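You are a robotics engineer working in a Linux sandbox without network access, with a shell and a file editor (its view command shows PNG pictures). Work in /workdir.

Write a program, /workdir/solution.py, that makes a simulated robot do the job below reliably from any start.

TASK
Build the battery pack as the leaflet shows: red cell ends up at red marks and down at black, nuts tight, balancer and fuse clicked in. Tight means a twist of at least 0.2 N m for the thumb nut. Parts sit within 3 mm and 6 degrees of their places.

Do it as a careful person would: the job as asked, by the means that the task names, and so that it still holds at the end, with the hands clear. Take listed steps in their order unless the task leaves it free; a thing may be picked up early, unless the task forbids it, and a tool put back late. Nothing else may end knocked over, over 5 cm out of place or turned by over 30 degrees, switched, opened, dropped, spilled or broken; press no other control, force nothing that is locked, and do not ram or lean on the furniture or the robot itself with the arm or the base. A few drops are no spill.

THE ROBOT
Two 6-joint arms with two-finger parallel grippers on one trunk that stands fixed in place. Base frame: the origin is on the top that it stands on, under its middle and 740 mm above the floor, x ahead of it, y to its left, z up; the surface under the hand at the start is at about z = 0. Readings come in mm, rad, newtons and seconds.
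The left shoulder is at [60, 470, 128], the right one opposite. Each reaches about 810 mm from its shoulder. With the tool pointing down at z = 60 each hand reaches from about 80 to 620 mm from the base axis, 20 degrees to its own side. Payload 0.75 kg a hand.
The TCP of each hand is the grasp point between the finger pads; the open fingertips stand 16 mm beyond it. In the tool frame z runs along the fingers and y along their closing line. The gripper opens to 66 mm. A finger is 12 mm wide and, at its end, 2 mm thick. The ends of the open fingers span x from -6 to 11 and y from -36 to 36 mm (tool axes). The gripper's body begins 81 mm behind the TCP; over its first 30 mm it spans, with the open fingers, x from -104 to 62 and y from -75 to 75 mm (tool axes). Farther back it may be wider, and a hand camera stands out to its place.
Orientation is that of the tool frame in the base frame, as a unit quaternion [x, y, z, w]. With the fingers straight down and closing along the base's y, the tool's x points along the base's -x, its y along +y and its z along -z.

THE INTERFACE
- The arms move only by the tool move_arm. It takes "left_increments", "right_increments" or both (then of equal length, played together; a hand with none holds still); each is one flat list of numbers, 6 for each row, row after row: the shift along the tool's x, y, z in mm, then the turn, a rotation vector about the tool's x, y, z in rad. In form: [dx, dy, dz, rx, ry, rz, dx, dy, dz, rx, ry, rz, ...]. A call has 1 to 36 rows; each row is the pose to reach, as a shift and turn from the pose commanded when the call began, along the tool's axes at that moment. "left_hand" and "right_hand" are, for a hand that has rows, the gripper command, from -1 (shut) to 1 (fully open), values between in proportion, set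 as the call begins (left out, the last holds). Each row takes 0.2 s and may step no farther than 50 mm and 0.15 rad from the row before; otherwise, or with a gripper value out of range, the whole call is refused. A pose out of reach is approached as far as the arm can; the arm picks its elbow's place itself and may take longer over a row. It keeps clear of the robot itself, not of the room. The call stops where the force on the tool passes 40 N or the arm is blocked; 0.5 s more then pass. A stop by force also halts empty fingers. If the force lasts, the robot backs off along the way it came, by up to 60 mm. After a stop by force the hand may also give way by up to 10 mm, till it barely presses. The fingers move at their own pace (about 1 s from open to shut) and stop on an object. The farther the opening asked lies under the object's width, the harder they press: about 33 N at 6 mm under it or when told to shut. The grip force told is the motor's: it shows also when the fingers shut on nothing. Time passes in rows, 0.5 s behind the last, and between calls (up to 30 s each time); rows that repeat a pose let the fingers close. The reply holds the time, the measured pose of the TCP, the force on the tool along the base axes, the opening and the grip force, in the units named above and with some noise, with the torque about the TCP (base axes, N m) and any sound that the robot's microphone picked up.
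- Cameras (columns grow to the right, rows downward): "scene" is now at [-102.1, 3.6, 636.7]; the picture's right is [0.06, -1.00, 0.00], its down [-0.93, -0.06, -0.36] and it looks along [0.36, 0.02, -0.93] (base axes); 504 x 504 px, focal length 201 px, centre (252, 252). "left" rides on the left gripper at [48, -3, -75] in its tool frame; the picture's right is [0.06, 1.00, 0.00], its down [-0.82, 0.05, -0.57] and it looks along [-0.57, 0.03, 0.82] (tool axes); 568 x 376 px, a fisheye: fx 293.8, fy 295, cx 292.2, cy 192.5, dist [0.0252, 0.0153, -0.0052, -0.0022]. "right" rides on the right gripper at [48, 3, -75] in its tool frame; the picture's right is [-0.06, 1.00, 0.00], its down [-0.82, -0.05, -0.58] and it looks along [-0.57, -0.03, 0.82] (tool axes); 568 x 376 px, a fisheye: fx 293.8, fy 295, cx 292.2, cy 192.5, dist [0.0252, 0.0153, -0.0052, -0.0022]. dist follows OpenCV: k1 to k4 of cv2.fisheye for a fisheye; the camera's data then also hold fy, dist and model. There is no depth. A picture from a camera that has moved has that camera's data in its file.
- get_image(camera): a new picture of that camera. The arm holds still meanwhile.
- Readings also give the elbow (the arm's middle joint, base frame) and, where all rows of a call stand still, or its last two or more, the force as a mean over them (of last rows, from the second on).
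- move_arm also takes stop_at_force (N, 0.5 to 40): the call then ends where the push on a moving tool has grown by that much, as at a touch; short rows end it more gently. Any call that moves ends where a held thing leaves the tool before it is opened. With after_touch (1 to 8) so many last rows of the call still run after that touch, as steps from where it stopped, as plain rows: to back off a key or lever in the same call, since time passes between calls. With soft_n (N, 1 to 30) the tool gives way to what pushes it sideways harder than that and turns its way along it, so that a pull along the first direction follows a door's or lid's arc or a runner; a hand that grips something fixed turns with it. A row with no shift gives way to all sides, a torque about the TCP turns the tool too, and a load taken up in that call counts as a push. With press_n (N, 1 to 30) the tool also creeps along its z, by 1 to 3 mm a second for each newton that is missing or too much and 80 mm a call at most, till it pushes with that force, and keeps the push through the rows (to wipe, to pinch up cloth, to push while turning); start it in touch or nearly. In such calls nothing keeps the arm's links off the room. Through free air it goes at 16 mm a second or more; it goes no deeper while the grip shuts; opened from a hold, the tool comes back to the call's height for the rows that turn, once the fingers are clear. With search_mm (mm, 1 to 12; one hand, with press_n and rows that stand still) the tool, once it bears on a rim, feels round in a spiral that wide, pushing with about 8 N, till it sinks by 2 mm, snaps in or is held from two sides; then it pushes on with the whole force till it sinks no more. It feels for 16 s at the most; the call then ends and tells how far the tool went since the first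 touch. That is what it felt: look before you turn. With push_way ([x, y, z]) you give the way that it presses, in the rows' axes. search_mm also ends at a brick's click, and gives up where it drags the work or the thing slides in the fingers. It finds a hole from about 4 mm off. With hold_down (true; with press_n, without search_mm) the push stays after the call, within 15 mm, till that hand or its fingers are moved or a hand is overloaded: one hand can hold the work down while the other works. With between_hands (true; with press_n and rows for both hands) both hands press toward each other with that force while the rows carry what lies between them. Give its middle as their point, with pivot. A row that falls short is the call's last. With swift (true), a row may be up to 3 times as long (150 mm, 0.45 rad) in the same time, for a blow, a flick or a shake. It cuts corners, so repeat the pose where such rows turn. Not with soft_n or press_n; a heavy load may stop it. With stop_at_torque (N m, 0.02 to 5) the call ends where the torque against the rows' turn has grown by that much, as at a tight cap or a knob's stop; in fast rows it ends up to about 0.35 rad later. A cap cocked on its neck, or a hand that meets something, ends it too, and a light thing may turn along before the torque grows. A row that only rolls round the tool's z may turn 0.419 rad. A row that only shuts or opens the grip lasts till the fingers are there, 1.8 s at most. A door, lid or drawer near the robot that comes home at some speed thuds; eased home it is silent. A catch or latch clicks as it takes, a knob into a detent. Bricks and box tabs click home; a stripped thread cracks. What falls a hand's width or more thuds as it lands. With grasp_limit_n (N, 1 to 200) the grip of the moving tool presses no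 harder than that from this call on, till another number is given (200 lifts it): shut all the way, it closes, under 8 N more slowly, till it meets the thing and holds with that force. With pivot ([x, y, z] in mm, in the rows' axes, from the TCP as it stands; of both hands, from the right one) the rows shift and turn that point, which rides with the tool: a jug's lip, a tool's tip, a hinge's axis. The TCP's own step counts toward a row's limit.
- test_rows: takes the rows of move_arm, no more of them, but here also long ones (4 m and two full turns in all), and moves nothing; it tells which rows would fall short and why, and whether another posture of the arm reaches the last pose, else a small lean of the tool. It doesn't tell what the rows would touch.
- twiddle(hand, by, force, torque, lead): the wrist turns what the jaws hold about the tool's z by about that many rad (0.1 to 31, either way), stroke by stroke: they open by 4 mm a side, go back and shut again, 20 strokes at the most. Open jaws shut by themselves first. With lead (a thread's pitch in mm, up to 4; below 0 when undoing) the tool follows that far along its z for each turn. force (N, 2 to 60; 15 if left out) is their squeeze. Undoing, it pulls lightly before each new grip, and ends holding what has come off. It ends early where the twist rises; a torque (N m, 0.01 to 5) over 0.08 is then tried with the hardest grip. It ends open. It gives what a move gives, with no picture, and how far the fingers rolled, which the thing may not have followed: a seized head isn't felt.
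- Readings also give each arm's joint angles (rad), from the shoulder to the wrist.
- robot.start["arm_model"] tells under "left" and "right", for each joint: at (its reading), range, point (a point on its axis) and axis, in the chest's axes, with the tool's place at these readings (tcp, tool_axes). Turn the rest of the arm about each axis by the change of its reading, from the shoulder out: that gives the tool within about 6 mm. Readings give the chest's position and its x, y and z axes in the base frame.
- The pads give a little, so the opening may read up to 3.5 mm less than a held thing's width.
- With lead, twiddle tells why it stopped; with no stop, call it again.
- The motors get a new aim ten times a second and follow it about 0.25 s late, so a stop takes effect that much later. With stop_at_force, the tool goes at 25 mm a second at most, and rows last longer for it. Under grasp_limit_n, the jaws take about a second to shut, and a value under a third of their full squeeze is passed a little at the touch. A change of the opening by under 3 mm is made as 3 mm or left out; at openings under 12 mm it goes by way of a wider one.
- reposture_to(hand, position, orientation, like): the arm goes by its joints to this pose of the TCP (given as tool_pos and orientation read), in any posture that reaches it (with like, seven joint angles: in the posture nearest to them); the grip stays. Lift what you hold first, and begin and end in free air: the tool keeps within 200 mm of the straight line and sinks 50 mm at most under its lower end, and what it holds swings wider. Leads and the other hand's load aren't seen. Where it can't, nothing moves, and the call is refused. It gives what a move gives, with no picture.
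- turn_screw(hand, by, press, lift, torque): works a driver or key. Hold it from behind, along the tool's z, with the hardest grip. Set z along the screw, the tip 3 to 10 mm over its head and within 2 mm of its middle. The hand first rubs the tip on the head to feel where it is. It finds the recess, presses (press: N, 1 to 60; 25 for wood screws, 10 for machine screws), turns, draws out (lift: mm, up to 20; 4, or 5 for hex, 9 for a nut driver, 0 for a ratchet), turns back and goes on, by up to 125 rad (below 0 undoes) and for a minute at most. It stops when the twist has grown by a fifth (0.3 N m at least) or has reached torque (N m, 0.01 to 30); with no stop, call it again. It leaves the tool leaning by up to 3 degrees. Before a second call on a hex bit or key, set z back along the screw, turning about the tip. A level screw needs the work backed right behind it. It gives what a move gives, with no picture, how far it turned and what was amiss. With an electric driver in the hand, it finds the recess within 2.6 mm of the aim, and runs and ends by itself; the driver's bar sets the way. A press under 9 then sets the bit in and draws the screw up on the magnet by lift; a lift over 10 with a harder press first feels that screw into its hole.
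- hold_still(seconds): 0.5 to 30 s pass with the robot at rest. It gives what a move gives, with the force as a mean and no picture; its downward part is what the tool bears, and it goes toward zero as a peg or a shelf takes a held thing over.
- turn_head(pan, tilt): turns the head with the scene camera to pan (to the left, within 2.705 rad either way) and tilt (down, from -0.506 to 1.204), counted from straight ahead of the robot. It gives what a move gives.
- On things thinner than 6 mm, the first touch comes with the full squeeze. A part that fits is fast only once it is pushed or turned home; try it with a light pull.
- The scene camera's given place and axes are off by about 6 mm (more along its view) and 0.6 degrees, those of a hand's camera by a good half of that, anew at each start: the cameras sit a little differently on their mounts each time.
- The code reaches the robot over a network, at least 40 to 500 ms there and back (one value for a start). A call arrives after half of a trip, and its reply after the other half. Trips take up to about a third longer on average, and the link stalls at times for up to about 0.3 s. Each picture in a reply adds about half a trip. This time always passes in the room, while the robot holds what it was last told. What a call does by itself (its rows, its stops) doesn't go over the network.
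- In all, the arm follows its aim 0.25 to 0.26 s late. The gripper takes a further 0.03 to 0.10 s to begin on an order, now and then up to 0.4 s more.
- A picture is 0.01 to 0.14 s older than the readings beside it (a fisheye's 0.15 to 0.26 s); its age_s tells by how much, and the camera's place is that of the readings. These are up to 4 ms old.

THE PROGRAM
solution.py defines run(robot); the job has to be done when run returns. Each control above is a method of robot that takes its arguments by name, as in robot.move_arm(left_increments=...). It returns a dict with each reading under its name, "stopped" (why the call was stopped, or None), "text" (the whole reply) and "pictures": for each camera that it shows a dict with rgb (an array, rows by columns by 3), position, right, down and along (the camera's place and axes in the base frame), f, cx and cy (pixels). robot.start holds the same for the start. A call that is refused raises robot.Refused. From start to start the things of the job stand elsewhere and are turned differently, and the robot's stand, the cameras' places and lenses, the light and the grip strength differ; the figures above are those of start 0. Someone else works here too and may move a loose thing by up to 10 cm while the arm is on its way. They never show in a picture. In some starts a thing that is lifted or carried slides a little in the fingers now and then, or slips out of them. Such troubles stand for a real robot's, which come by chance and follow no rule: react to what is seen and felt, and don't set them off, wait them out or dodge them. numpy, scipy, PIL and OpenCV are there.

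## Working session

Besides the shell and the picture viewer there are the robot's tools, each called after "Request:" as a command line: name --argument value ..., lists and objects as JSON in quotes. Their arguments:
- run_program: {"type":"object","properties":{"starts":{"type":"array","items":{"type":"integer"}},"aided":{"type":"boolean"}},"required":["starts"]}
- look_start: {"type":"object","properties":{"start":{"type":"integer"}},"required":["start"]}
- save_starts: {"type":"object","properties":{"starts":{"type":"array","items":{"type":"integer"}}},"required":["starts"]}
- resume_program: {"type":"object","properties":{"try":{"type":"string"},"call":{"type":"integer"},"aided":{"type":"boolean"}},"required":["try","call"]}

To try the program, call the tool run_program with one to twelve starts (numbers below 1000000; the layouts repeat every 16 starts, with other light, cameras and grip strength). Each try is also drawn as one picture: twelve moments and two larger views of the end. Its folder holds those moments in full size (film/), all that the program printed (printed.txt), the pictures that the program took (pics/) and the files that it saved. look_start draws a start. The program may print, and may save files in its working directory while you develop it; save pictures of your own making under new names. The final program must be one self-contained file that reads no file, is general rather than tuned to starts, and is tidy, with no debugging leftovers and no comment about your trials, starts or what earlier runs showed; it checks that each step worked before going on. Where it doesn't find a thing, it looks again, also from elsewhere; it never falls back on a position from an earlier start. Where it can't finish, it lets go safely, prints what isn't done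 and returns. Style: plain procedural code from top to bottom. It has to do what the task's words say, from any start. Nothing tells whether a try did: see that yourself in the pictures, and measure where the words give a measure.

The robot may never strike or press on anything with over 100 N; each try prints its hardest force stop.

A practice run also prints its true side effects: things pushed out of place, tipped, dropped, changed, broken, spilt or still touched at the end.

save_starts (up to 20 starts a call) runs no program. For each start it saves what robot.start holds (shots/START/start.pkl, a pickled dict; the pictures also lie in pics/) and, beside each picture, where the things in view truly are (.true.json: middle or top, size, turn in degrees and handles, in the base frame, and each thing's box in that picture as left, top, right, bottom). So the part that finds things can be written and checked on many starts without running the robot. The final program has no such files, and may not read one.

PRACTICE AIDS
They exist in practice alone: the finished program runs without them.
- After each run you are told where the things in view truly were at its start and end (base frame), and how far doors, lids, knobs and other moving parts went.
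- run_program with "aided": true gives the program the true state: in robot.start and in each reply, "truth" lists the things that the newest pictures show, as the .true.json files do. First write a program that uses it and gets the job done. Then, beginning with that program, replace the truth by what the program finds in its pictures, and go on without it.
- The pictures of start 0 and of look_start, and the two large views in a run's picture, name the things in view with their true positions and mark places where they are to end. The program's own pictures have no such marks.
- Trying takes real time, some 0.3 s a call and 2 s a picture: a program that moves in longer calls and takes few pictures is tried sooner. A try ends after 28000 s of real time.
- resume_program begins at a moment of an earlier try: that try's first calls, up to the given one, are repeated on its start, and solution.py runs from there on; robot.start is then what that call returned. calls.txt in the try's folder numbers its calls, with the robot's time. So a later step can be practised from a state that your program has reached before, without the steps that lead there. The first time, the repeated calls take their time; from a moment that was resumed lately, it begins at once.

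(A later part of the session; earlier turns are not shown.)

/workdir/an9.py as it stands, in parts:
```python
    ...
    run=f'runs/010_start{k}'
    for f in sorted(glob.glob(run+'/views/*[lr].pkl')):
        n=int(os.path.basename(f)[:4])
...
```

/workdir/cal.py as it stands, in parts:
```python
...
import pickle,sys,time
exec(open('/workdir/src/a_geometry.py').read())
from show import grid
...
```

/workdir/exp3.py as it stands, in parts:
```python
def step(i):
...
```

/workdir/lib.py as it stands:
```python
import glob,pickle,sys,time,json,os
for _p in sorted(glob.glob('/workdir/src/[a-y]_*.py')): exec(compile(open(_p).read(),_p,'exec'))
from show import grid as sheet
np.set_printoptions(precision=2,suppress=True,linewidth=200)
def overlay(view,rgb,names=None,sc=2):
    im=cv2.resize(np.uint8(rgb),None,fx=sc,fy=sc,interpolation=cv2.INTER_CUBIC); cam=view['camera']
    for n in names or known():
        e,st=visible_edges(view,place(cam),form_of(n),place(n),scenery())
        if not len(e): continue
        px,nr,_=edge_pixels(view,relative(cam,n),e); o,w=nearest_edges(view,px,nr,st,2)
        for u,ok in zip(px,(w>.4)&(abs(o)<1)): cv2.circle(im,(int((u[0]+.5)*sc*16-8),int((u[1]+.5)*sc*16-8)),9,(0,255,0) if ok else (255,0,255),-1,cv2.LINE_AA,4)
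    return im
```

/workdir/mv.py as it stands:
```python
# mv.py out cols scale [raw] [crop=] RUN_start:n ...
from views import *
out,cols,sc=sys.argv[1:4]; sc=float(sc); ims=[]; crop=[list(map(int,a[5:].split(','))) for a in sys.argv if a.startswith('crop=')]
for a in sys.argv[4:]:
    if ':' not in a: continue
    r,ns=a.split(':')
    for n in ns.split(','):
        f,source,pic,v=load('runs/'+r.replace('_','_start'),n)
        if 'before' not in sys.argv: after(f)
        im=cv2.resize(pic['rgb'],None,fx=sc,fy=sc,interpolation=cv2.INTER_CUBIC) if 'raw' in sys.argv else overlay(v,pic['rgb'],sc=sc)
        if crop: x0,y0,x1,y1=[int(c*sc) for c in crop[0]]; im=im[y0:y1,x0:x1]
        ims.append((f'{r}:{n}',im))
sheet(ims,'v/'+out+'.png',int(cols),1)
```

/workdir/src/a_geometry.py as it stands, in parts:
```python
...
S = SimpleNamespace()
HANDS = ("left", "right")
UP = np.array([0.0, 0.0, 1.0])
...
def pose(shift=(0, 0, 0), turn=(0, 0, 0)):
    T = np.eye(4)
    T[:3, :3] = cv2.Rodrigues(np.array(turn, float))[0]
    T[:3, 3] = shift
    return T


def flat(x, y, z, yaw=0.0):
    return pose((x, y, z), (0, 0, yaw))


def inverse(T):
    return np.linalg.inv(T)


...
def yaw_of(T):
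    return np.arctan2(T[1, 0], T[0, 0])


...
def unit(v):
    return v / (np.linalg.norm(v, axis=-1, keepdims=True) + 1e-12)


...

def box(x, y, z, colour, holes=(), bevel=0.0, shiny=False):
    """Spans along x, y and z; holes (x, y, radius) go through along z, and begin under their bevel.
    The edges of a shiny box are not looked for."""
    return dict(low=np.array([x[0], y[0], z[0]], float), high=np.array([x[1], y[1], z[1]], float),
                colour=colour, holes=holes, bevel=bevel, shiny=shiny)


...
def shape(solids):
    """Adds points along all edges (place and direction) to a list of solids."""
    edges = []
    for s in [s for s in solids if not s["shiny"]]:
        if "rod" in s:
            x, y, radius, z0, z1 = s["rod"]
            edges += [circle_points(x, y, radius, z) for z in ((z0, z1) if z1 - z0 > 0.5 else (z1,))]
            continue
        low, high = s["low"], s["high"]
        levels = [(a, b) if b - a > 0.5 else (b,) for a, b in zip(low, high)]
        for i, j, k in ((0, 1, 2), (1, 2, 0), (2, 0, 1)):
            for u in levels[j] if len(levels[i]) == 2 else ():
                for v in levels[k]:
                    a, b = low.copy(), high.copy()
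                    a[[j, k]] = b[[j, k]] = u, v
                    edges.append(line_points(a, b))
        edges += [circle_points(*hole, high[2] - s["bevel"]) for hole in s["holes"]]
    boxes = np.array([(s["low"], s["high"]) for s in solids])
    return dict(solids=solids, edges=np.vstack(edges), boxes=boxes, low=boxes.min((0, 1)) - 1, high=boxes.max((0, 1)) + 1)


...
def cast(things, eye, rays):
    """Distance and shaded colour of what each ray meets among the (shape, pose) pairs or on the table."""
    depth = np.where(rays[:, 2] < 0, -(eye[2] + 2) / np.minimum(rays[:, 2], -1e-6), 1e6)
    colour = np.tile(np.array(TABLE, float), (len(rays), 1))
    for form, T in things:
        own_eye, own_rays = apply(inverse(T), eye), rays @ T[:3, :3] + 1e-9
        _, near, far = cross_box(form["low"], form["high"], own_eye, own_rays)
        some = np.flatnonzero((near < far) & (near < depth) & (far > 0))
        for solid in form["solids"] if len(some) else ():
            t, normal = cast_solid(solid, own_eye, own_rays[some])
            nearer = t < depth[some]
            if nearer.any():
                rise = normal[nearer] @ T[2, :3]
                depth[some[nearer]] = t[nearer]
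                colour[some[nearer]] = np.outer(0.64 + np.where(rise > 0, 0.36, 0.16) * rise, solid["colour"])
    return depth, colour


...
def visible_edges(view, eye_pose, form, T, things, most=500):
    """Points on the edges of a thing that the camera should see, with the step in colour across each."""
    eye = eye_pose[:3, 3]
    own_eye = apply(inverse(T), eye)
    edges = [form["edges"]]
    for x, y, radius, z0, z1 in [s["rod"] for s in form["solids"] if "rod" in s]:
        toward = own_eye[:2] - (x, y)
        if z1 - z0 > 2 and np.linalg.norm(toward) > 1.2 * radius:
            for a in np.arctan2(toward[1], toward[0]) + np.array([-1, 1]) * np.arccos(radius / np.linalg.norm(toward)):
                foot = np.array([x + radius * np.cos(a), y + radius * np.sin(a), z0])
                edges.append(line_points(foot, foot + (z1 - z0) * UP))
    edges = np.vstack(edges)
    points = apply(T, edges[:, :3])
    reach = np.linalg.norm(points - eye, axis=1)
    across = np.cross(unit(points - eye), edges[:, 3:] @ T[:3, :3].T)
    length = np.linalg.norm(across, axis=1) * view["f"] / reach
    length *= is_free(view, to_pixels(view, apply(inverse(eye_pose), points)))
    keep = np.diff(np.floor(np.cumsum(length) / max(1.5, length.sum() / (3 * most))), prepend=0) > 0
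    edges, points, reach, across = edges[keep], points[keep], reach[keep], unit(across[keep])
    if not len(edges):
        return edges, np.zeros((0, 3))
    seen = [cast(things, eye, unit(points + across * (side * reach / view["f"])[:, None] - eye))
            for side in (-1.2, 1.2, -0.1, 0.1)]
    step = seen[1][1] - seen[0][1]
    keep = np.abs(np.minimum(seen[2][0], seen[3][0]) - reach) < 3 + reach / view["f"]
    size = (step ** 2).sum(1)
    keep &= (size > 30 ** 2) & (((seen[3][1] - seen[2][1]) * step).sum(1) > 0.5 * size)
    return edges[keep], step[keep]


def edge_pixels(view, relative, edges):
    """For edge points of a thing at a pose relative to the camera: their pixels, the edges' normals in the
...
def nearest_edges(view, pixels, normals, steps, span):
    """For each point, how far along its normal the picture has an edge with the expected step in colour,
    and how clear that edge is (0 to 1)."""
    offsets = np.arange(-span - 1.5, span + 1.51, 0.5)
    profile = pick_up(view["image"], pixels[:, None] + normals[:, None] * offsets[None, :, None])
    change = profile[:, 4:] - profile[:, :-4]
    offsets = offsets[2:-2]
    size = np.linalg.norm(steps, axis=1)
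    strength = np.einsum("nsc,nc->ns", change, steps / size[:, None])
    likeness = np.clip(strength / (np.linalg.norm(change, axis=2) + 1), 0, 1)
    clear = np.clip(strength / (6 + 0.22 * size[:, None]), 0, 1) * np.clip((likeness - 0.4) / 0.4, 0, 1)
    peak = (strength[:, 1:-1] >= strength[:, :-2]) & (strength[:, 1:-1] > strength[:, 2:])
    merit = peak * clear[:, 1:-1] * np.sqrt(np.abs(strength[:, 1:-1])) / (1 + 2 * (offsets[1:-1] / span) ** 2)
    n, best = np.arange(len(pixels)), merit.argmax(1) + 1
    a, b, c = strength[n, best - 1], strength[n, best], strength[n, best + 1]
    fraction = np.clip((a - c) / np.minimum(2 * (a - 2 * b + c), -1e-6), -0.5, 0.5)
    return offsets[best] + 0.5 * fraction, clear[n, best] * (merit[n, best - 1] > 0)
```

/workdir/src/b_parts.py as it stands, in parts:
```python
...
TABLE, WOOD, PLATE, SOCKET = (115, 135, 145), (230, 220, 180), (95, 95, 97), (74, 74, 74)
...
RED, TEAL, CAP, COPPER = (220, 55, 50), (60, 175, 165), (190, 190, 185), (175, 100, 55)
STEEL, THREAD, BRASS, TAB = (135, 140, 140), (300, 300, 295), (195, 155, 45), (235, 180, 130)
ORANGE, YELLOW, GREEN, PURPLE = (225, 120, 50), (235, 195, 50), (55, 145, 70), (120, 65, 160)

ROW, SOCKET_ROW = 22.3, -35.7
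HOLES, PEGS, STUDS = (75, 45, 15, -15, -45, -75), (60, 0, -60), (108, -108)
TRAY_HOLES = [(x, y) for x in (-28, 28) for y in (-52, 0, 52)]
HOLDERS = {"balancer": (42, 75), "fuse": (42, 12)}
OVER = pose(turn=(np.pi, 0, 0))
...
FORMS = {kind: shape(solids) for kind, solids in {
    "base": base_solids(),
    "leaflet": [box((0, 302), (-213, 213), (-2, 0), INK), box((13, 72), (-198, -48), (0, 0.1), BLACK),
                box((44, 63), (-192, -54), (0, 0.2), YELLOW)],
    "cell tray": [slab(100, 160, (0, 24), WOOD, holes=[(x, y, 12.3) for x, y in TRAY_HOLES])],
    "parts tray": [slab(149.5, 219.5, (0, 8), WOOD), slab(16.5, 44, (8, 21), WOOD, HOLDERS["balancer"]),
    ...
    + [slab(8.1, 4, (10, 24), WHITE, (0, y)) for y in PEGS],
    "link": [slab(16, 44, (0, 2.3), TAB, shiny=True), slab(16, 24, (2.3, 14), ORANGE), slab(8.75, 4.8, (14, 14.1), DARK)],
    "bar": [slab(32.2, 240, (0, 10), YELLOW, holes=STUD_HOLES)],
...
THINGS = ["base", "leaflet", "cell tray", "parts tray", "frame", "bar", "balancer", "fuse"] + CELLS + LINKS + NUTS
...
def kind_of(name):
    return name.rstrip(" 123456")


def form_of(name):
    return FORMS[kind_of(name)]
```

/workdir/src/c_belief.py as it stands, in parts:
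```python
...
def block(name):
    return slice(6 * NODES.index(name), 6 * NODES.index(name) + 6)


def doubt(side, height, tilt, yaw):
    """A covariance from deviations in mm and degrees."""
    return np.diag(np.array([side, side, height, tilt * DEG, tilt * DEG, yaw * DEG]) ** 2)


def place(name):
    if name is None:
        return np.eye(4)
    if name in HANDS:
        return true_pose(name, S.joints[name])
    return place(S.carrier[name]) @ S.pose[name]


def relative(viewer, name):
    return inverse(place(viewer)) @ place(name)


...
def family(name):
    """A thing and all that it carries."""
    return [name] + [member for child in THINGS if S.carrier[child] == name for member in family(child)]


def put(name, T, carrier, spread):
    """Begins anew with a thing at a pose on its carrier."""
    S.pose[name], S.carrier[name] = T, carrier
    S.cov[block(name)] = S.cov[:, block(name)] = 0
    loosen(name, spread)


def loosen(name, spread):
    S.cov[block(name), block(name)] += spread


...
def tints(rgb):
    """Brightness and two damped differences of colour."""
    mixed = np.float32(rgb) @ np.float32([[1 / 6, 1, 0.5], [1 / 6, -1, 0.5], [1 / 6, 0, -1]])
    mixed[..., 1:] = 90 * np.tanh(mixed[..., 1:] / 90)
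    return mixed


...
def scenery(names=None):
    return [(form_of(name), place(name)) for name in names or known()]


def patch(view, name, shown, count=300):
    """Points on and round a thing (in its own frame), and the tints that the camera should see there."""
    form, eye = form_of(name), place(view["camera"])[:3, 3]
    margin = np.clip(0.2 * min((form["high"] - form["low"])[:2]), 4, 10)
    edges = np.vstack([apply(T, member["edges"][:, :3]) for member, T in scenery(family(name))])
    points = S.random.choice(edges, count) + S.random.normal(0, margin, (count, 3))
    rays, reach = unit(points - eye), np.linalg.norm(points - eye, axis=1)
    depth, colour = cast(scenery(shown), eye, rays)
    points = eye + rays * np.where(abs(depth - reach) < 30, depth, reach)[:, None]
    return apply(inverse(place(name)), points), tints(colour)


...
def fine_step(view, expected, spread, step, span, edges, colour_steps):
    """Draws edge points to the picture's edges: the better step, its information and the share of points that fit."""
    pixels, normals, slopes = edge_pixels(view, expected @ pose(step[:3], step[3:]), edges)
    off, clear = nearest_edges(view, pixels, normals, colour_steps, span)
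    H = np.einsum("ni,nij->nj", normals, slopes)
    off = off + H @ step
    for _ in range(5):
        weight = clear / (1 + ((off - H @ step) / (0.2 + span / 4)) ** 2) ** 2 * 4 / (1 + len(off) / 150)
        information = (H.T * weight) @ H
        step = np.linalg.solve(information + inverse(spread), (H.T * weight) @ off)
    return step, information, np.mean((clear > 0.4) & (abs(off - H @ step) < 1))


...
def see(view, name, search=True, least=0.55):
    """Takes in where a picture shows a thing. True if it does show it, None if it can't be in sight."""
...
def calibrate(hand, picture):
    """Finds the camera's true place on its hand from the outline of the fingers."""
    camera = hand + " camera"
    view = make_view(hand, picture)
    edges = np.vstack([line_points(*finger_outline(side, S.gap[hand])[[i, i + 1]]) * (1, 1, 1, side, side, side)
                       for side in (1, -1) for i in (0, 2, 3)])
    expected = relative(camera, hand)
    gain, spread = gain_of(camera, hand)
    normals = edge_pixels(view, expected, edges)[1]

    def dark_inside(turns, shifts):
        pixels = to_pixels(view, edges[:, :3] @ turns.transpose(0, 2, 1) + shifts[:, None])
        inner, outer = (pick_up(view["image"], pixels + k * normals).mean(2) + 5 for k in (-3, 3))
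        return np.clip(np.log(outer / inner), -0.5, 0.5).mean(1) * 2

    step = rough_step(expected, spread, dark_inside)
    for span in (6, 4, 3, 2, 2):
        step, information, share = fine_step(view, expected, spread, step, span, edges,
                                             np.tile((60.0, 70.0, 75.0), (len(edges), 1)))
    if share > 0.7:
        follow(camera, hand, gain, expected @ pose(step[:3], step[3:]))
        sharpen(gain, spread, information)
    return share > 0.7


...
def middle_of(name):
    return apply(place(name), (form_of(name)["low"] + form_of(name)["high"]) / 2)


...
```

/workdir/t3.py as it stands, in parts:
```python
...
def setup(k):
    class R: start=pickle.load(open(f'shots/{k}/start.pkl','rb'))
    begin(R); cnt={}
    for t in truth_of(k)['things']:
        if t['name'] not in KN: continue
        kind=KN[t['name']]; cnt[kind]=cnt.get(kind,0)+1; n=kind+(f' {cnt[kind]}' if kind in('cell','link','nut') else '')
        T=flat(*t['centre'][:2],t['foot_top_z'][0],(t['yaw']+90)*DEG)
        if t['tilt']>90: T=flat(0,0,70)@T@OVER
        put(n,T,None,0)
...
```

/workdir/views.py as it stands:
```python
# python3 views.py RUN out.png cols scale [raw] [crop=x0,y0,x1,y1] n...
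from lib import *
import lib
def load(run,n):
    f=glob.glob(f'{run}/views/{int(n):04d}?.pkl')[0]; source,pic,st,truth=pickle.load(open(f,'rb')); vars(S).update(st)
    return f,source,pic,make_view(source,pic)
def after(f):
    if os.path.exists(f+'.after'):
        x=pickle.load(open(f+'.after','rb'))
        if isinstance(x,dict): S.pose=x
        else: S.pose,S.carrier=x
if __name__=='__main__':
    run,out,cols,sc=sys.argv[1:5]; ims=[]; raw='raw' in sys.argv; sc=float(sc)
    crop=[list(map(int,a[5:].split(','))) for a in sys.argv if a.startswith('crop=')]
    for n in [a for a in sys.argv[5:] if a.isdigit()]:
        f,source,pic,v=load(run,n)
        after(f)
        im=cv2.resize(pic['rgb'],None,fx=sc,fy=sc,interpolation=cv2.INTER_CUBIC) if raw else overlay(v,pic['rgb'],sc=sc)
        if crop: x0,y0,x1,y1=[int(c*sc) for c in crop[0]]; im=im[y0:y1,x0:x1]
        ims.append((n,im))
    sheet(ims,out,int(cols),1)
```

View /workdir/v/a.png

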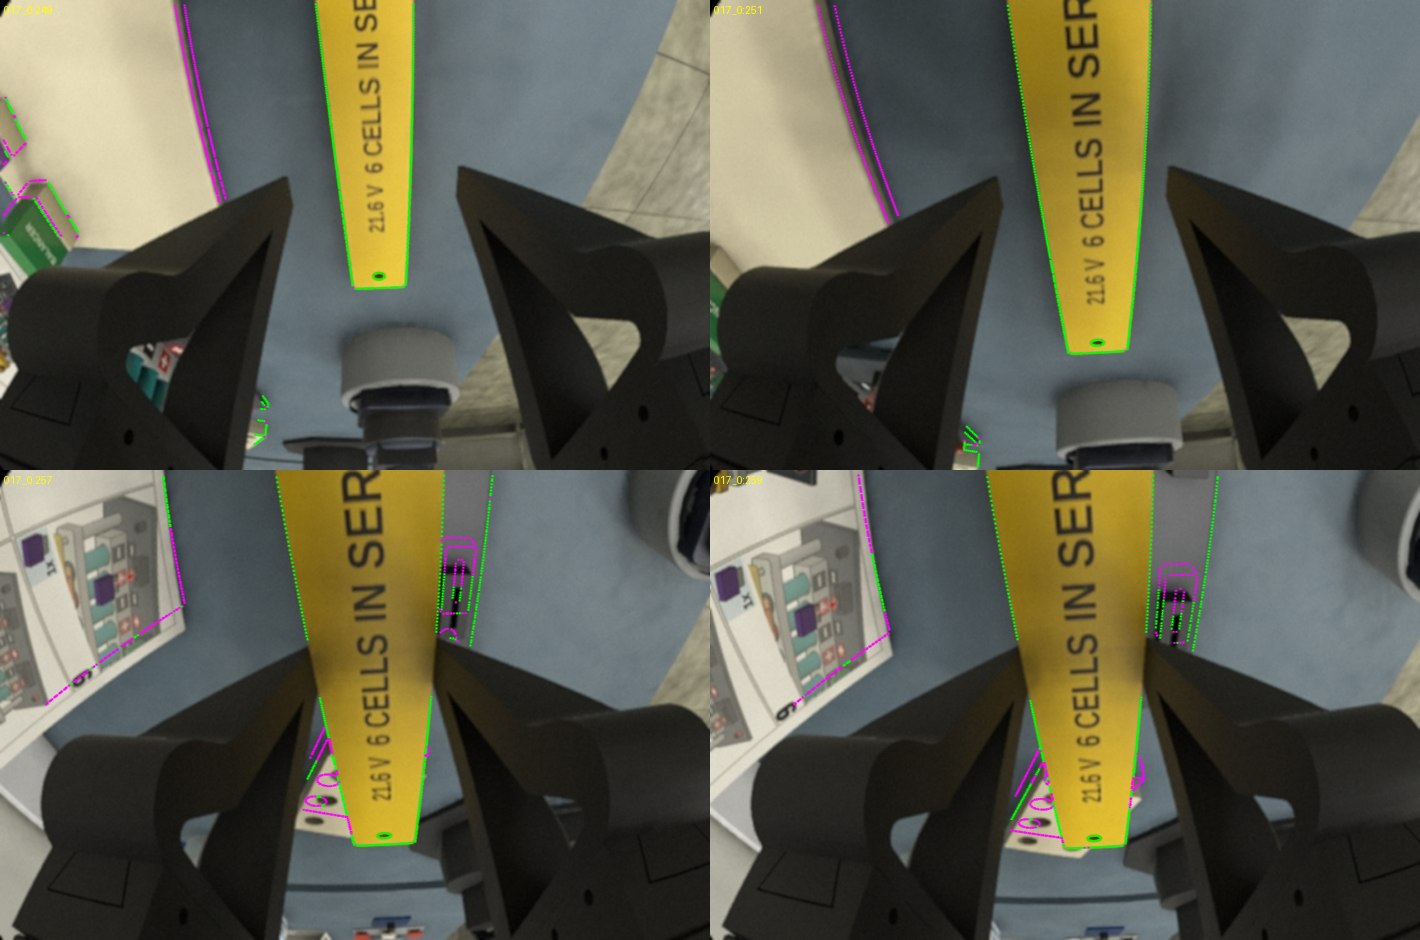

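```bash
cd /workdir && export OMP_NUM_THREADS=1 && sed -n '/--- 7 link/,/--- 10/p' runs/017_start8/printed.txt | grep -E 'parts tray|^---|grip miss|hand.: -1|r5 ' | cut -c1-130; ls runs/017_start8/views | grep -v after | awk -F'[lr]' '$1>180 && $1<246{printf "%d,", $1}'; python3 mv.py a 3 2 crop=170,30,400,260 017_8:184,186,192,194,219,221
```

```text
--- 7 link 2 right 16 0.0 right 0.0
   <182> parts tray: 0.73  step [ 0.4  0.8 -1.8  0.  -1.1 -0. ] (0.3s)
   <184> parts tray: 0.77  step [ 0.5  0.7 -0.   0.2 -0.3 -0.2] (0.1s)
grip miss [-1.5  0.   0.6  0.   0.2  0.5]
   [187] move r r2 {'right_hand': -1.0} t=409.3 p=[195.7, -236.0, 25.5] F=[-0.1, 1.5, 5.8] gap=15.1  
   [188] move r r5  t=411.2 p=[194.7, -235.5, 52.2] F=[0.2, 0.0, -5.8] gap=15.1  
   [208] move r r5  t=443.7 p=[237.2, 44.8, 153.0] F=[-6.4, -17.3, -4.7] gap=24.1  
--- 8 link 3 right 16 0.0 right 0.0
   <211> parts tray: 0.83  step [ 4.2  3.2  1.8  0.4  0.2 -0.6] (0.4s)
   <213> parts tray: 0.80  step [ 0.3  0.3 -0.4 -0.1  0.4 -0.1] (0.1s)
   [215] move r r5  t=457.7 p=[199.9, -305.2, 25.3] F=[-2.0, -2.0, 7.2] gap=32.1  
grip miss [ 0.1 -0.7  0.4 -0.1  0.3  0.2]
   [216] move r r2 {'right_hand': -1.0} t=459.4 p=[198.4, -305.7, 25.1] F=[-1.6, -1.2, 5.1] gap=15.1  
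   [217] move r r5  t=461.3 p=[198.6, -302.9, 51.8] F=[-0.4, 1.2, -3.9] gap=15.1  
   [231] move r r5  t=485.4 p=[240.2, -16.4, 150.8] F=[1.0, 1.4, -3.9] gap=24.1  
--- 9 link 1 right 16 0.0 right 0.0
   <234> parts tray: 1.00  step [ 7.8 -0.2 -0.2  0.8 -0.1 -0.3] (0.4s)
   <236> parts tray: 0.70  step [ 0.3  0.7  0.3 -0.   0.2 -0. ] (0.1s)
grip miss [-0.3  0.1 -0.3 -0.2 -0.2 -0.1]
   [239] move r r2 {'right_hand': -1.0} t=500.5 p=[210.8, -374.8, 26.3] F=[3.9, -1.0, 3.3] gap=14.8  
   [240] move r r5  t=502.5 p=[210.4, -372.2, 54.1] F=[0.4, 1.2, -5.4] gap=14.8  
   [255] move r r5  t=527.9 p=[245.2, -75.0, 149.9] F=[1.1, 1.3, -5.0] gap=23.8  
--- 10 bar right 32.2 0.0 right 0.0
182,184,190,192,206,209,211,213,219,221,229,232,234,236,242,244,Traceback (most recent call last):
  File "/workdir/mv.py", line 8, in <module>
    f,source,pic,v=load('runs/'+r.replace('_','_start'),n)
                   ~~~~^^^^^^^^^^^^^^^^^^^^^^^^^^^^^^^^^^^
  File "/workdir/views.py", line 5, in load
    f=glob.glob(f'{run}/views/{int(n):04d}?.pkl')[0]; source,pic,st,truth=pickle.load(open(f,'rb')); vars(S).update(st)
      ~~~~~~~~~~~~~~~~~~~~~~~~~~~~~~~~~~~~~~~~~~~^^^
IndexError: list index out of range
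```

```bash
cd /workdir && export OMP_NUM_THREADS=1 && sed -i "s/    f=glob.glob(f'{run}\/views\/{int(n):04d}?.pkl')\[0\];/    f=min(glob.glob(f'{run}\/views\/????[lrs].pkl'),key=lambda p:abs(int(p[-9:-5])-int(n)-.1));/" views.py; python3 mv.py a 3 2 crop=170,30,400,260 017_8:184,213,192,219,221,229
```

```text
(no output)
```

View /workdir/v/a.png

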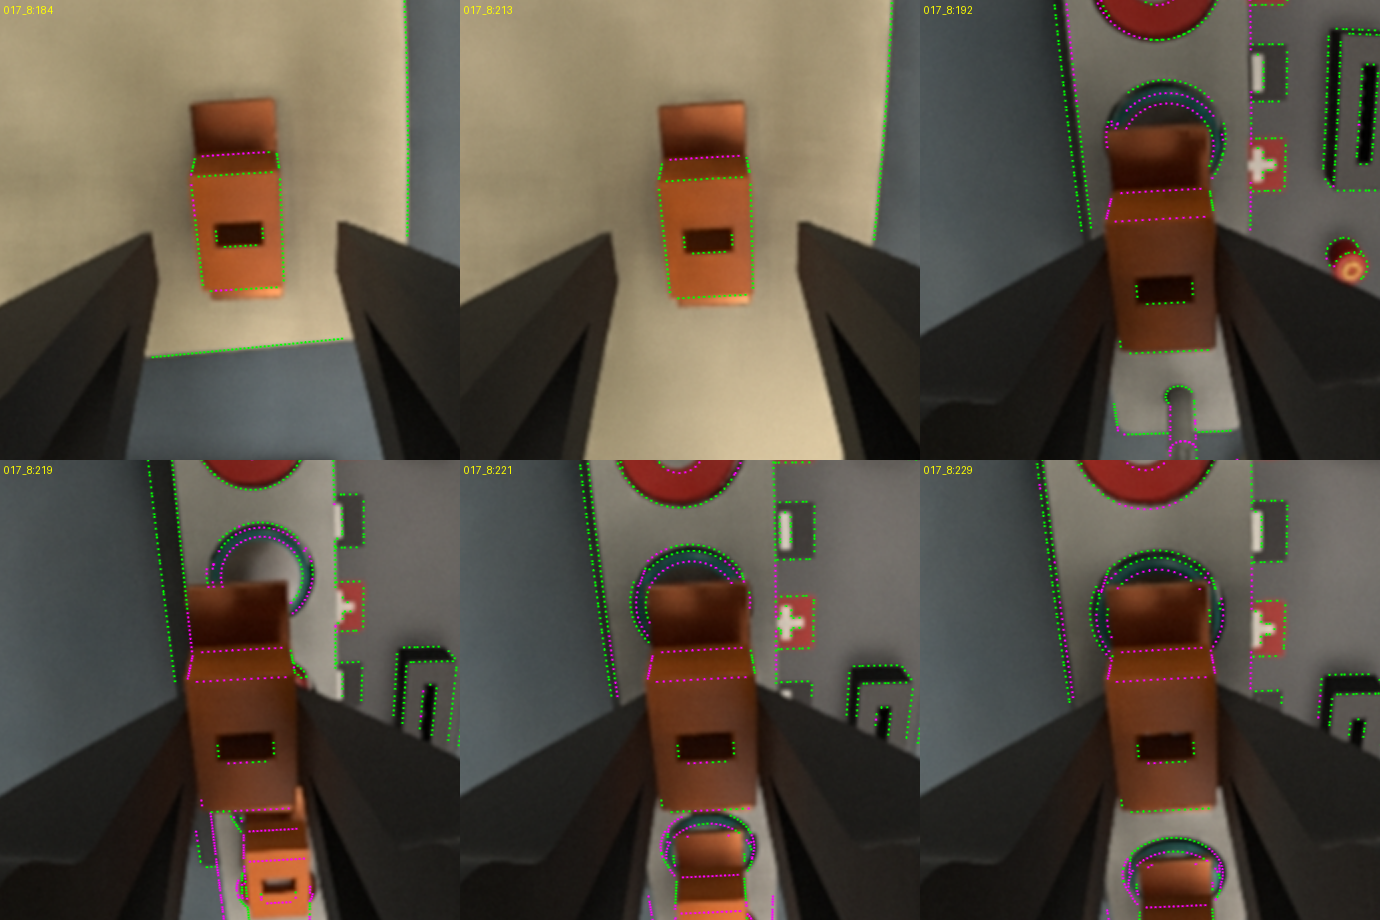

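```bash
cd /workdir && export OMP_NUM_THREADS=1 && python3 - <<'E'
import json
t=json.load(open('/workdir/shots/0/pics/000_scene.true.json')); seen=set()
for x in t['things']:
    if x['name'] not in seen: seen.add(x['name']); print(x['name'],x['size'],x['foot_top_z'])
def sub(path,a,b,n=1):
    s=open(path).read(); assert s.count(a)>=1,(path,a); open(path,'w').write(s.replace(a,b) if n==0 else s.replace(a,b,n))
a='src/a_geometry.py'; b='src/b_parts.py'; c='src/c_belief.py'
sub(a,''', bevel=0.0, shiny=False):
    """Spans along x, y and z; holes (x, y, radius) go through along z, and begin under their bevel.
    The edges of a shiny box are not looked for."""''',''', bevel=0.0):
    """Spans along x, y and z; holes (x, y, radius) go through along z, and begin under their bevel."""''')
sub(a,", bevel=bevel, shiny=shiny)",", bevel=bevel)")
sub(a,'for s in [s for s in solids if not s["shiny"]]:','for s in solids:')
sub(a,'''    """Distance and shaded colour of what each ray meets among the (shape, pose) pairs or on the table."""''',
'''    """Distance and colour of what each ray meets among the (shape, pose) pairs or on the table.
    There are two colours: in light from above, and in the hand's shadow, where metal is dark."""''')
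sub(a,"colour = np.tile(np.array(TABLE, float), (len(rays), 1))","colour = np.tile(np.outer((1, 0.6), TABLE), (len(rays), 1, 1))")
sub(a,'''                colour[some[nearer]] = np.outer(0.64 + np.where(rise > 0, 0.36, 0.16) * rise, solid["colour"])''',
'''                light = np.c_[0.64 + np.where(rise > 0, 0.36, 0.16) * rise, 0.75 - 0.15 * abs(rise)]
                colour[some[nearer]] = (light * (1, 0.35 if solid["colour"] in METALS else 1))[..., None] * solid["colour"]''')
sub(a,"return edges, np.zeros((0, 3))","return edges, np.zeros((0, 2, 3))")
sub(a,'''    size = (step ** 2).sum(1)
    keep &= (size > 30 ** 2) & (((seen[3][1] - seen[2][1]) * step).sum(1) > 0.5 * size)''','''    size = (step[:, 0] ** 2).sum(1)
    keep &= (size > 30 ** 2) & (((seen[3][1] - seen[2][1]) * step)[:, 0].sum(1) > 0.5 * size)''')
sub(a,'''an edge with the expected step in colour,''','''an edge with an expected step in colour,''')
sub(a,'''    size = np.linalg.norm(steps, axis=1)
    strength = np.einsum("nsc,nc->ns", change, steps / size[:, None])''','''    size = np.linalg.norm(steps, axis=2).mean(1)
    strength = np.einsum("nsc,nlc->nsl", change, unit(steps)).max(2)''')
sub(b,"TAB, shiny=True)","TAB)")
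sub(b,'''ROW, SOCKET_ROW''','''METALS = (CAP, STEEL, THREAD, TAB)

ROW, SOCKET_ROW''')
sub(b,"(120, 65, 160)\n\nMETALS","(120, 65, 160)\nMETALS")
sub(c,"tints(colour)","tints(colour[:, 0])")
sub(c,"(len(edges), 1)))","(len(edges), 1, 1)))")
E
cat > cal4.py <<'E'
# joint fit of model faces over many views; things stand at their true heights
from views import *
Z={'frame':{'base':72,None:0},'link':{'base':85,'parts tray':8},'bar':{'base':99,None:0},'nut':{'parts tray':8,'base':106},'cell':{'base':15,'cell tray':5},'balancer':{},'fuse':{}}
def faces(kind,e):
    """for each edge point: list of (key, direction)"""
    out=[]; sol=FORMS[kind]['solids']
    for p in e:
        got=None
        for i,s in enumerate(sol):
            tag=(kind,tuple(s['colour']),tuple(np.round(s['high']-s['low'],1)))
            if 'rod' in s:
                x,y,r,z0,z1=s['rod']; d=p[:2]-(x,y)
                if abs(np.hypot(*d)-r)<1e-3 and z0-1e-3<=p[2]<=z1+1e-3:
                    got=[(tag+('r',r),np.r_[d/r,0]),(tag+('x',x),np.eye(3)[0])]+[(tag+('z',z),UP) for z in (z0,z1) if abs(p[2]-z)<1e-3]
            else:
                if (p[:3]>s['low']-1e-3).all() and (p[:3]<s['high']+1e-3).all():
                    g=[]
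                    for a in range(3):
                        for sg,v in((-1,s['low'][a]),(1,s['high'][a])):
                            if abs(p[a]-v)<1e-3: g.append((tag+('ly',round((s['high']-s['low'])[1]/2,2)),np.eye(3)[1]*sg) if a==1 else (tag+('xyz'[a],round(v,2)),np.eye(3)[a]))
                    if len(g)>=2: got=g
                    for x,y,r in s['holes']:
                        d=p[:2]-(x,y)
                        if abs(np.hypot(*d)-r)<1e-3: got=[(tag+('hr',r),np.r_[d/r,0]),(tag+('hz',round(p[2],2)),UP)]
            if got: break
        out.append(got or [])
    return out
def collect(runs,every=1):
  data=[]
  for run in runs:
    for f in sorted(glob.glob(run+'/views/*[lr].pkl'))[2::every]:
        f,source,pic,v=load(run,int(os.path.basename(f)[:4])); after(f); cam=v['camera']
        if any(S.carrier[c] in HANDS for c in THINGS) : continue
        for root in ('base','parts tray','cell tray'):
            if np.linalg.norm(middle_of(root)-place(cam)[:3,3])>270: continue
            fam=family(root); loosen(root,doubt(1,2,.3,.3))
            for c in fam[1:]:
                T=S.pose[c]; z=Z[kind_of(c)].get(root,T[2,3]); up=T[2,2]>0
                put(c,flat(T[0,3],T[1,3],z+(0 if up else 70),yaw_of(T) if up else 0)@(np.eye(4) if up else OVER),root,doubt(.7,.01,.1,1))
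            if not see(v,root,search=False,least=.5): continue
            for c in fam[1:]: see(v,c,search=False,least=.4)
            item=[]
            for c in fam:
                e,st=visible_edges(v,place(cam),form_of(c),place(c),scenery())
                if len(e)<15: continue
                px,nr,sl=edge_pixels(v,relative(cam,c),e); o,w=nearest_edges(v,px,nr,st,3); H=np.einsum('ni,nij->nj',nr,sl)
                item.append((c,o,w,H,H@lever_own(root,c),faces(kind_of(c),e)))
            data.append(item)
  return data
def lever_own(root,c):
    T=relative(root,c); R=T[:3,:3].T; arm=T[:3,3]@T[:3,:3]
    return np.block([[R,np.cross(R.T,arm).T],[np.zeros((3,3)),R]])
def solve(data,fixed,kinds=None):
    keys={}
    for item in data:
        for c,o,w,H,G,F in item:
            for g in F:
                for k,d in g: keys.setdefault(k,len(keys))
    n=len(keys); P=np.array([1e4 if fixed(k) else .5 for k in keys]); blocks=[]
    for item in data:
        m=sum(len(i[1]) for i in item); A=np.zeros((m,n),np.float32); B=np.zeros((m,6+3*len(item)),np.float32); j=0
        for t,(c,o,w,H,G,F) in enumerate(item):
            for i,g in enumerate(F):
                for k,d in g: A[j+i,keys[k]]+=H[i,:3]@d
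            B[j:j+len(o),:6]=G
            if t: B[j:j+len(o),6+3*t:9+3*t]=H[:,[0,1,5]]
            j+=len(o)
        if m: blocks.append([A,B,np.hstack([i[1] for i in item]),np.hstack([i[2] for i in item]),np.zeros(B.shape[1]),np.diag(np.r_[[.1,.1,.1,1e3,1e3,1e3],np.tile([2,2,3e3],len(item))])])
    x=np.zeros(n)
    for it in range(8):
        N=np.diag(P); r=np.zeros(n); keep=[]
        for A,B,b,w0,y,Q in blocks:
            w=w0/(1+((b-A@x-B@y)/(1.5 if it<3 else .7))**2)**2; Bi=inverse((B.T*w)@B+Q); AB=(A.T*w)@B
            N+=(A.T*w)@A-AB@Bi@AB.T; r+=(A.T*w)@b-AB@Bi@((B.T*w)@b); keep.append((w,Bi))
        x=np.linalg.solve(N,r)
        for bl,(w,Bi) in zip(blocks,keep): bl[4]=Bi@((bl[1].T*w)@(bl[2]-bl[0]@x))
    cnt=sum((bl[0]!=0).sum(0) for bl in blocks); inl=sum((bl[0]!=0).T@((abs(bl[2]-bl[0]@x-bl[1]@bl[4])<1)&(bl[3]>.4)).astype(float) for bl in blocks); sd=np.sqrt(np.diag(inverse(N)))
    by={}
    for k,i in keys.items():
        if cnt[i]>60 and sd[i]<.4: by.setdefault(k[:3],[]).append(f"{k[3]} {k[4]:g}>{k[4]+x[i]:.2f}({inl[i]/cnt[i]:.1f})")
    for k,v in sorted(by.items()):
        if not kinds or k[0] in kinds: print(k[0],*map(float,k[2]),'|',' '.join(sorted(v)))
if __name__=='__main__':
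    data=collect(sys.argv[1:],2); pickle.dump(data,open('cal4.pkl','wb')); print(len(data))
    solve(data,lambda k:(k[0],k[3],k[4]) in {('cell','z',70.1),('cell','z',68.5),('link','z',14),('frame','z',10),('bar','z',10),('nut','z',14),('parts tray','z',8),('cell tray','z',24)} or (k[3]=='x' and (k[0]!='base' and k[4]==0 or k[4]==ROW)))
E
time python3 cal4.py runs/017_start{1,4,8}
```

```text
pack base [260.0, 110.0, 116.0] [0.0, 116.0]
round cell [21.0, 21.0, 70.0] [5.0, 75.0]
cell frame [240.0, 32.0, 24.0] [0.0, 24.0]
clamp bar [240.0, 32.0, 10.0] [0.0, 10.0]
cell link [44.0, 16.0, 14.0] [8.0, 22.0]
thumb nut [26.0, 26.0, 14.0] [8.0, 22.0]
balancer module [44.0, 14.0, 39.0] [10.0, 49.0]
fuse [29.0, 12.0, 31.0] [10.0, 41.0]
35
balancer 14.0 44.0 27.0 | ly 22>21.57(0.9)
base 18.3 33.0 14.0 | ly 16.5>16.42(0.9) x -44.85>-44.28(1.0) z 22>21.69(0.9)
base 110.0 259.6 8.0 | ly 129.8>129.39(0.9) x -55>-54.89(0.9) z 0>-0.99(0.8) z 8>7.96(0.9)
base 12.0 12.0 11.3 | r 6>5.92(1.0) x -35.7>-35.83(1.0)
cell 20.7 20.7 57.5 | r 10.33>10.38(0.7) x 0>-0.00(0.7) z 0.2>-0.85(0.8) z 57.7>57.68(0.9)
cell 8.0 8.0 1.6 | r 4>3.99(0.9) x 0>0.01(0.9) z 68.5>68.50(0.9) z 70.1>70.10(1.0)
cell 17.0 17.0 0.1 | r 8.5>8.45(1.0) x 0>0.00(1.0) z -0.3>-1.48(1.0)
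cell 20.7 20.7 10.8 | r 10.37>10.46(0.8) x 0>-0.00(0.8) z 57.7>57.90(0.9) z 68.5>68.50(0.8)
cell tray 100.0 160.0 24.0 | hr 12.3>11.81(0.9) hz 24>23.64(0.9) ly 80>80.23(0.9) x -50>-49.88(0.9) x 50>50.42(1.0) z 0>0.98(0.8) z 24>24.00(1.0)
fuse 12.0 29.0 19.0 | ly 14.5>14.14(1.0) z 31>30.81(1.0)
link 8.8 4.8 0.1 | ly 2.4>2.40(1.0) z 14.1>14.06(1.0)
link 16.0 24.0 11.7 | ly 12>11.98(0.9) x -8>-8.18(1.0) x 8>8.04(0.6) z 14>14.00(0.8) z 2.3>2.05(0.6)
link 16.0 44.0 2.3 | ly 22>22.27(0.9) x -8>-8.29(0.9) x 8>7.89(0.9) z 0>0.13(1.0) z 2.3>2.52(0.8)
nut 6.3 6.3 0.1 | r 3.15>3.28(1.0) x 0>0.00(1.0) z 14.1>14.09(1.0)
nut 25.8 25.8 14.0 | r 12.9>12.88(0.7) x 0>0.00(0.7) z 0>0.37(0.4) z 14>14.00(0.7)
parts tray 16.5 29.0 13.0 | ly 14.5>14.40(0.8) x 33.75>32.92(0.7) z 21>22.21(0.3) z 8>8.00(1.0)
parts tray 16.5 44.0 13.0 | ly 22>22.13(0.9) x 33.75>33.17(0.9) z 21>23.44(0.7) z 8>8.00(0.9)
parts tray 149.5 219.5 8.0 | ly 109.75>109.97(1.0) x -74.75>-74.73(0.9) x 74.75>74.98(1.0) z 0>2.59(0.5) z 8>8.00(1.0)
real	0m15.992s
user	0m15.414s
sys	0m0.357s
```

```bash
cd /workdir; ls; wc -l src/*.py; cat build.py; cat hooks.py; cat exp3.py
```

```text
__pycache__
an1.py
an10.py
an11.py
an2.py
an3.py
an4.py
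an5.py
an6.py
an7.py
an8.py
an9.pkl
an9.py
ba0.py
brief.sh
build.py
cal.py
cal2.py
cal3.pkl
cal3.py
cal3b.py
cal4.pkl
cal4.py
dev.py
exp1.py
exp2.py
exp3.py
exp4.py
exp5.py
fing.py
fing2.py
gs.py
hooks.py
kin.py
lf.py
lf2.py
lib.py
mont.py
mv.py
pics
rect.py
runs
shots
show.py
solution.py
src
src_old1
st.py
start0
t1.py
t2.py
t3.py
t4.py
t5.py
t6.py
v
views.py
z.py
  284 src/a_geometry.py
   87 src/b_parts.py
  331 src/c_belief.py
  168 src/d_motion.py
  142 src/e_plan.py
  216 src/f_job.py
 1228 total
import sys,glob
parts=sorted(glob.glob('/workdir/src/[a-y]_*.py'))
text=''.join(open(p).read() for p in parts)
for extra in sys.argv[1:]: text+='\n\n'+open(extra).read()
open('/workdir/solution.py','w').write(text)
# ---- development hooks
import pickle,time,os,sys,traceback,glob
np.set_printoptions(precision=1,suppress=True,linewidth=200)
DEV=SimpleNamespace(calls=0,views=[],log=[],t0=time.time(),truth=None,quiet=False)
def snapshot(): return {k:(dict(v) if isinstance(v,dict) else v.copy() if isinstance(v,np.ndarray) else v) for k,v in vars(S).items() if k not in('robot','reply')}
def mark(tag):
    pickle.dump((DEV.calls,snapshot()),open(f'mark_{tag}.pkl','wb')); print(f'== mark {tag} call {DEV.calls} t={S.reply.get("time_s")} real={time.time()-DEV.t0:.0f}')
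def restore(path,robot):
    DEV.calls,st=pickle.load(open(path,'rb')); vars(S).update(st); S.robot=robot; note(robot.start)
def resume(robot):
    """restores the newest mark whose readings match this start; returns its tag"""
    for path in sorted(glob.glob('/workdir/runs/*/mark_*.pkl'),key=os.path.getmtime,reverse=True):
        st=pickle.load(open(path,'rb'))[1]
        if 'read' in st: continue
        S.arm=st['arm']
        if all(np.linalg.norm(forward(h,st['joints'][h])[0][:3,3]-robot.start[h+'_tool_pos'])<2.5 for h in HANDS):
            print('resumed',path); restore(path,robot); return path.split('mark_')[1][:-4]
    raise RuntimeError('no mark '+str([robot.start[h+'_tool_pos'] for h in HANDS])+str(len(glob.glob('/workdir/runs/*/mark_*.pkl'))))
def six(d): return np.r_[d[:3],d[3:]/DEG]
class Spy:
    def __init__(s,r): s.r=r; s.start=r.start; s.Refused=r.Refused
    def __getattr__(s,n):
        f=getattr(s.r,n)
        def g(**k):
            out=f(**k); DEV.calls+=1
            if out.get('truth'): DEV.truth=out['truth']
            if n!='get_image':
                h='left' if 'left_increments' in k or k.get('hand')=='left' else 'right'
                opts={a:b for a,b in k.items() if not a.endswith('increments')}
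                extra=[l for l in out['text'].split('\n') if not l.startswith(('left','right','time','chest','head'))]
                DEV.log.append((DEV.calls,n,k,{a:b for a,b in out.items() if a!='pictures'}))
                print(f"   [{DEV.calls}] {n[:4]} {h[0]} r{len(k.get(h+'_increments',[]))//6} {opts or ''} t={out['time_s']} p={out[h+'_tool_pos']} F={out[h+'_contact_force']} gap={out[h+'_finger_gap']} {out['stopped'] or ''} {' '.join(extra)[:300]}")
            return out
        return g
_make_view=make_view
def make_view(source,picture):
    v=_make_view(source,picture); v['n']=DEV.calls
    os.makedirs('views',exist_ok=True); v['file']=f'views/{DEV.calls:04d}{source[0]}.pkl'
    pickle.dump((source,picture,snapshot(),DEV.truth),open(v['file'],'wb'))
    return v
_see=see;_fit=fit
def fit(view,name,search=True):
    r=_fit(view,name,search); DEV.share=r[0]; return r
def see(view,name,*a,**k):
    if not view.get('said'): view['said']=1; h=view['camera'][:-7]; h in HANDS and print(f"   <{view['n']}> {h} offsets",S.pose[h]/DEG)
    before=relative(view['camera'],name); t=time.time(); r=_see(view,name,*a,**k)
    d=apart(np.eye(4),inverse(before)@relative(view['camera'],name))
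    if r is not None: print(f"   <{view['n']}> {name}: {DEV.share:.2f} {'' if r else 'NOT SEEN'} step {six(d)} ({time.time()-t:.1f}s)")
    else: print(f"   <{view['n']}> {name}: out of sight")
    pickle.dump((dict(S.pose),dict(S.carrier)),open(view['file']+'.after','wb'))
    return r
def guarded(body):
    def run(robot):
        try: body(Spy(robot))
        except Exception: traceback.print_exc(file=sys.stdout)
        finally:
            pickle.dump(DEV.log,open('calls.pkl','wb')); print(' '*1900); print('real',round(time.time()-DEV.t0),'calls',DEV.calls)
    return run
def step(i):
    kind,seat=STEPS[i]
    for k in range(3):
        name=next_part(kind,seat); a,b=plan(name,seat); print('---',i,name,a.hand,a.grip.width,a.grip.price,b.hand,b.grip.price)
        was=S.pose[name],S.carrier[name]
        try:
            if not take_up(name,a): raise Setback('take')
            if a is not b and not hand_over(name,a,b): print('FAILED handover'); return
            h=b.hand
            seat=bring_over(h,name,seat,b.grip); entry,within=ENTRY[kind]
            break
        except Setback as e:
            print('FAILED',e); put(name,*was,doubt(3,1,3,3)); set_grip(a.hand,50)
    else: return
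    for k in range(4):
        lower(h,name,seat,entry,within,-2)
        look_at_work(h,name,1,3); o=offsets(name,seat,place(name)); print('offsets',o.mean(0),o[:,2].max().round(1),S.reply[h+'_contact_force'])
        if o[:,2].max()<4.5: break
        go(h,shifted(place(h),(entry+6-o[:,2].min())*UP),pace=8); look_at_work(h,name,1,3)
        go(h,aim(h,name,seat,entry+6));look_at_work(h,name)
    else: print('FAILED insert'); return
    let_go(h,name,seat,b.grip); mark(i); return True
def body(robot):
    if robot.start['time_s']==0: begin(robot); survey(); mark('-1'); first=0
    else: first=int(resume(robot))+1
    for i in range(first,11):
        if not step(i): break
run=guarded(body)
```

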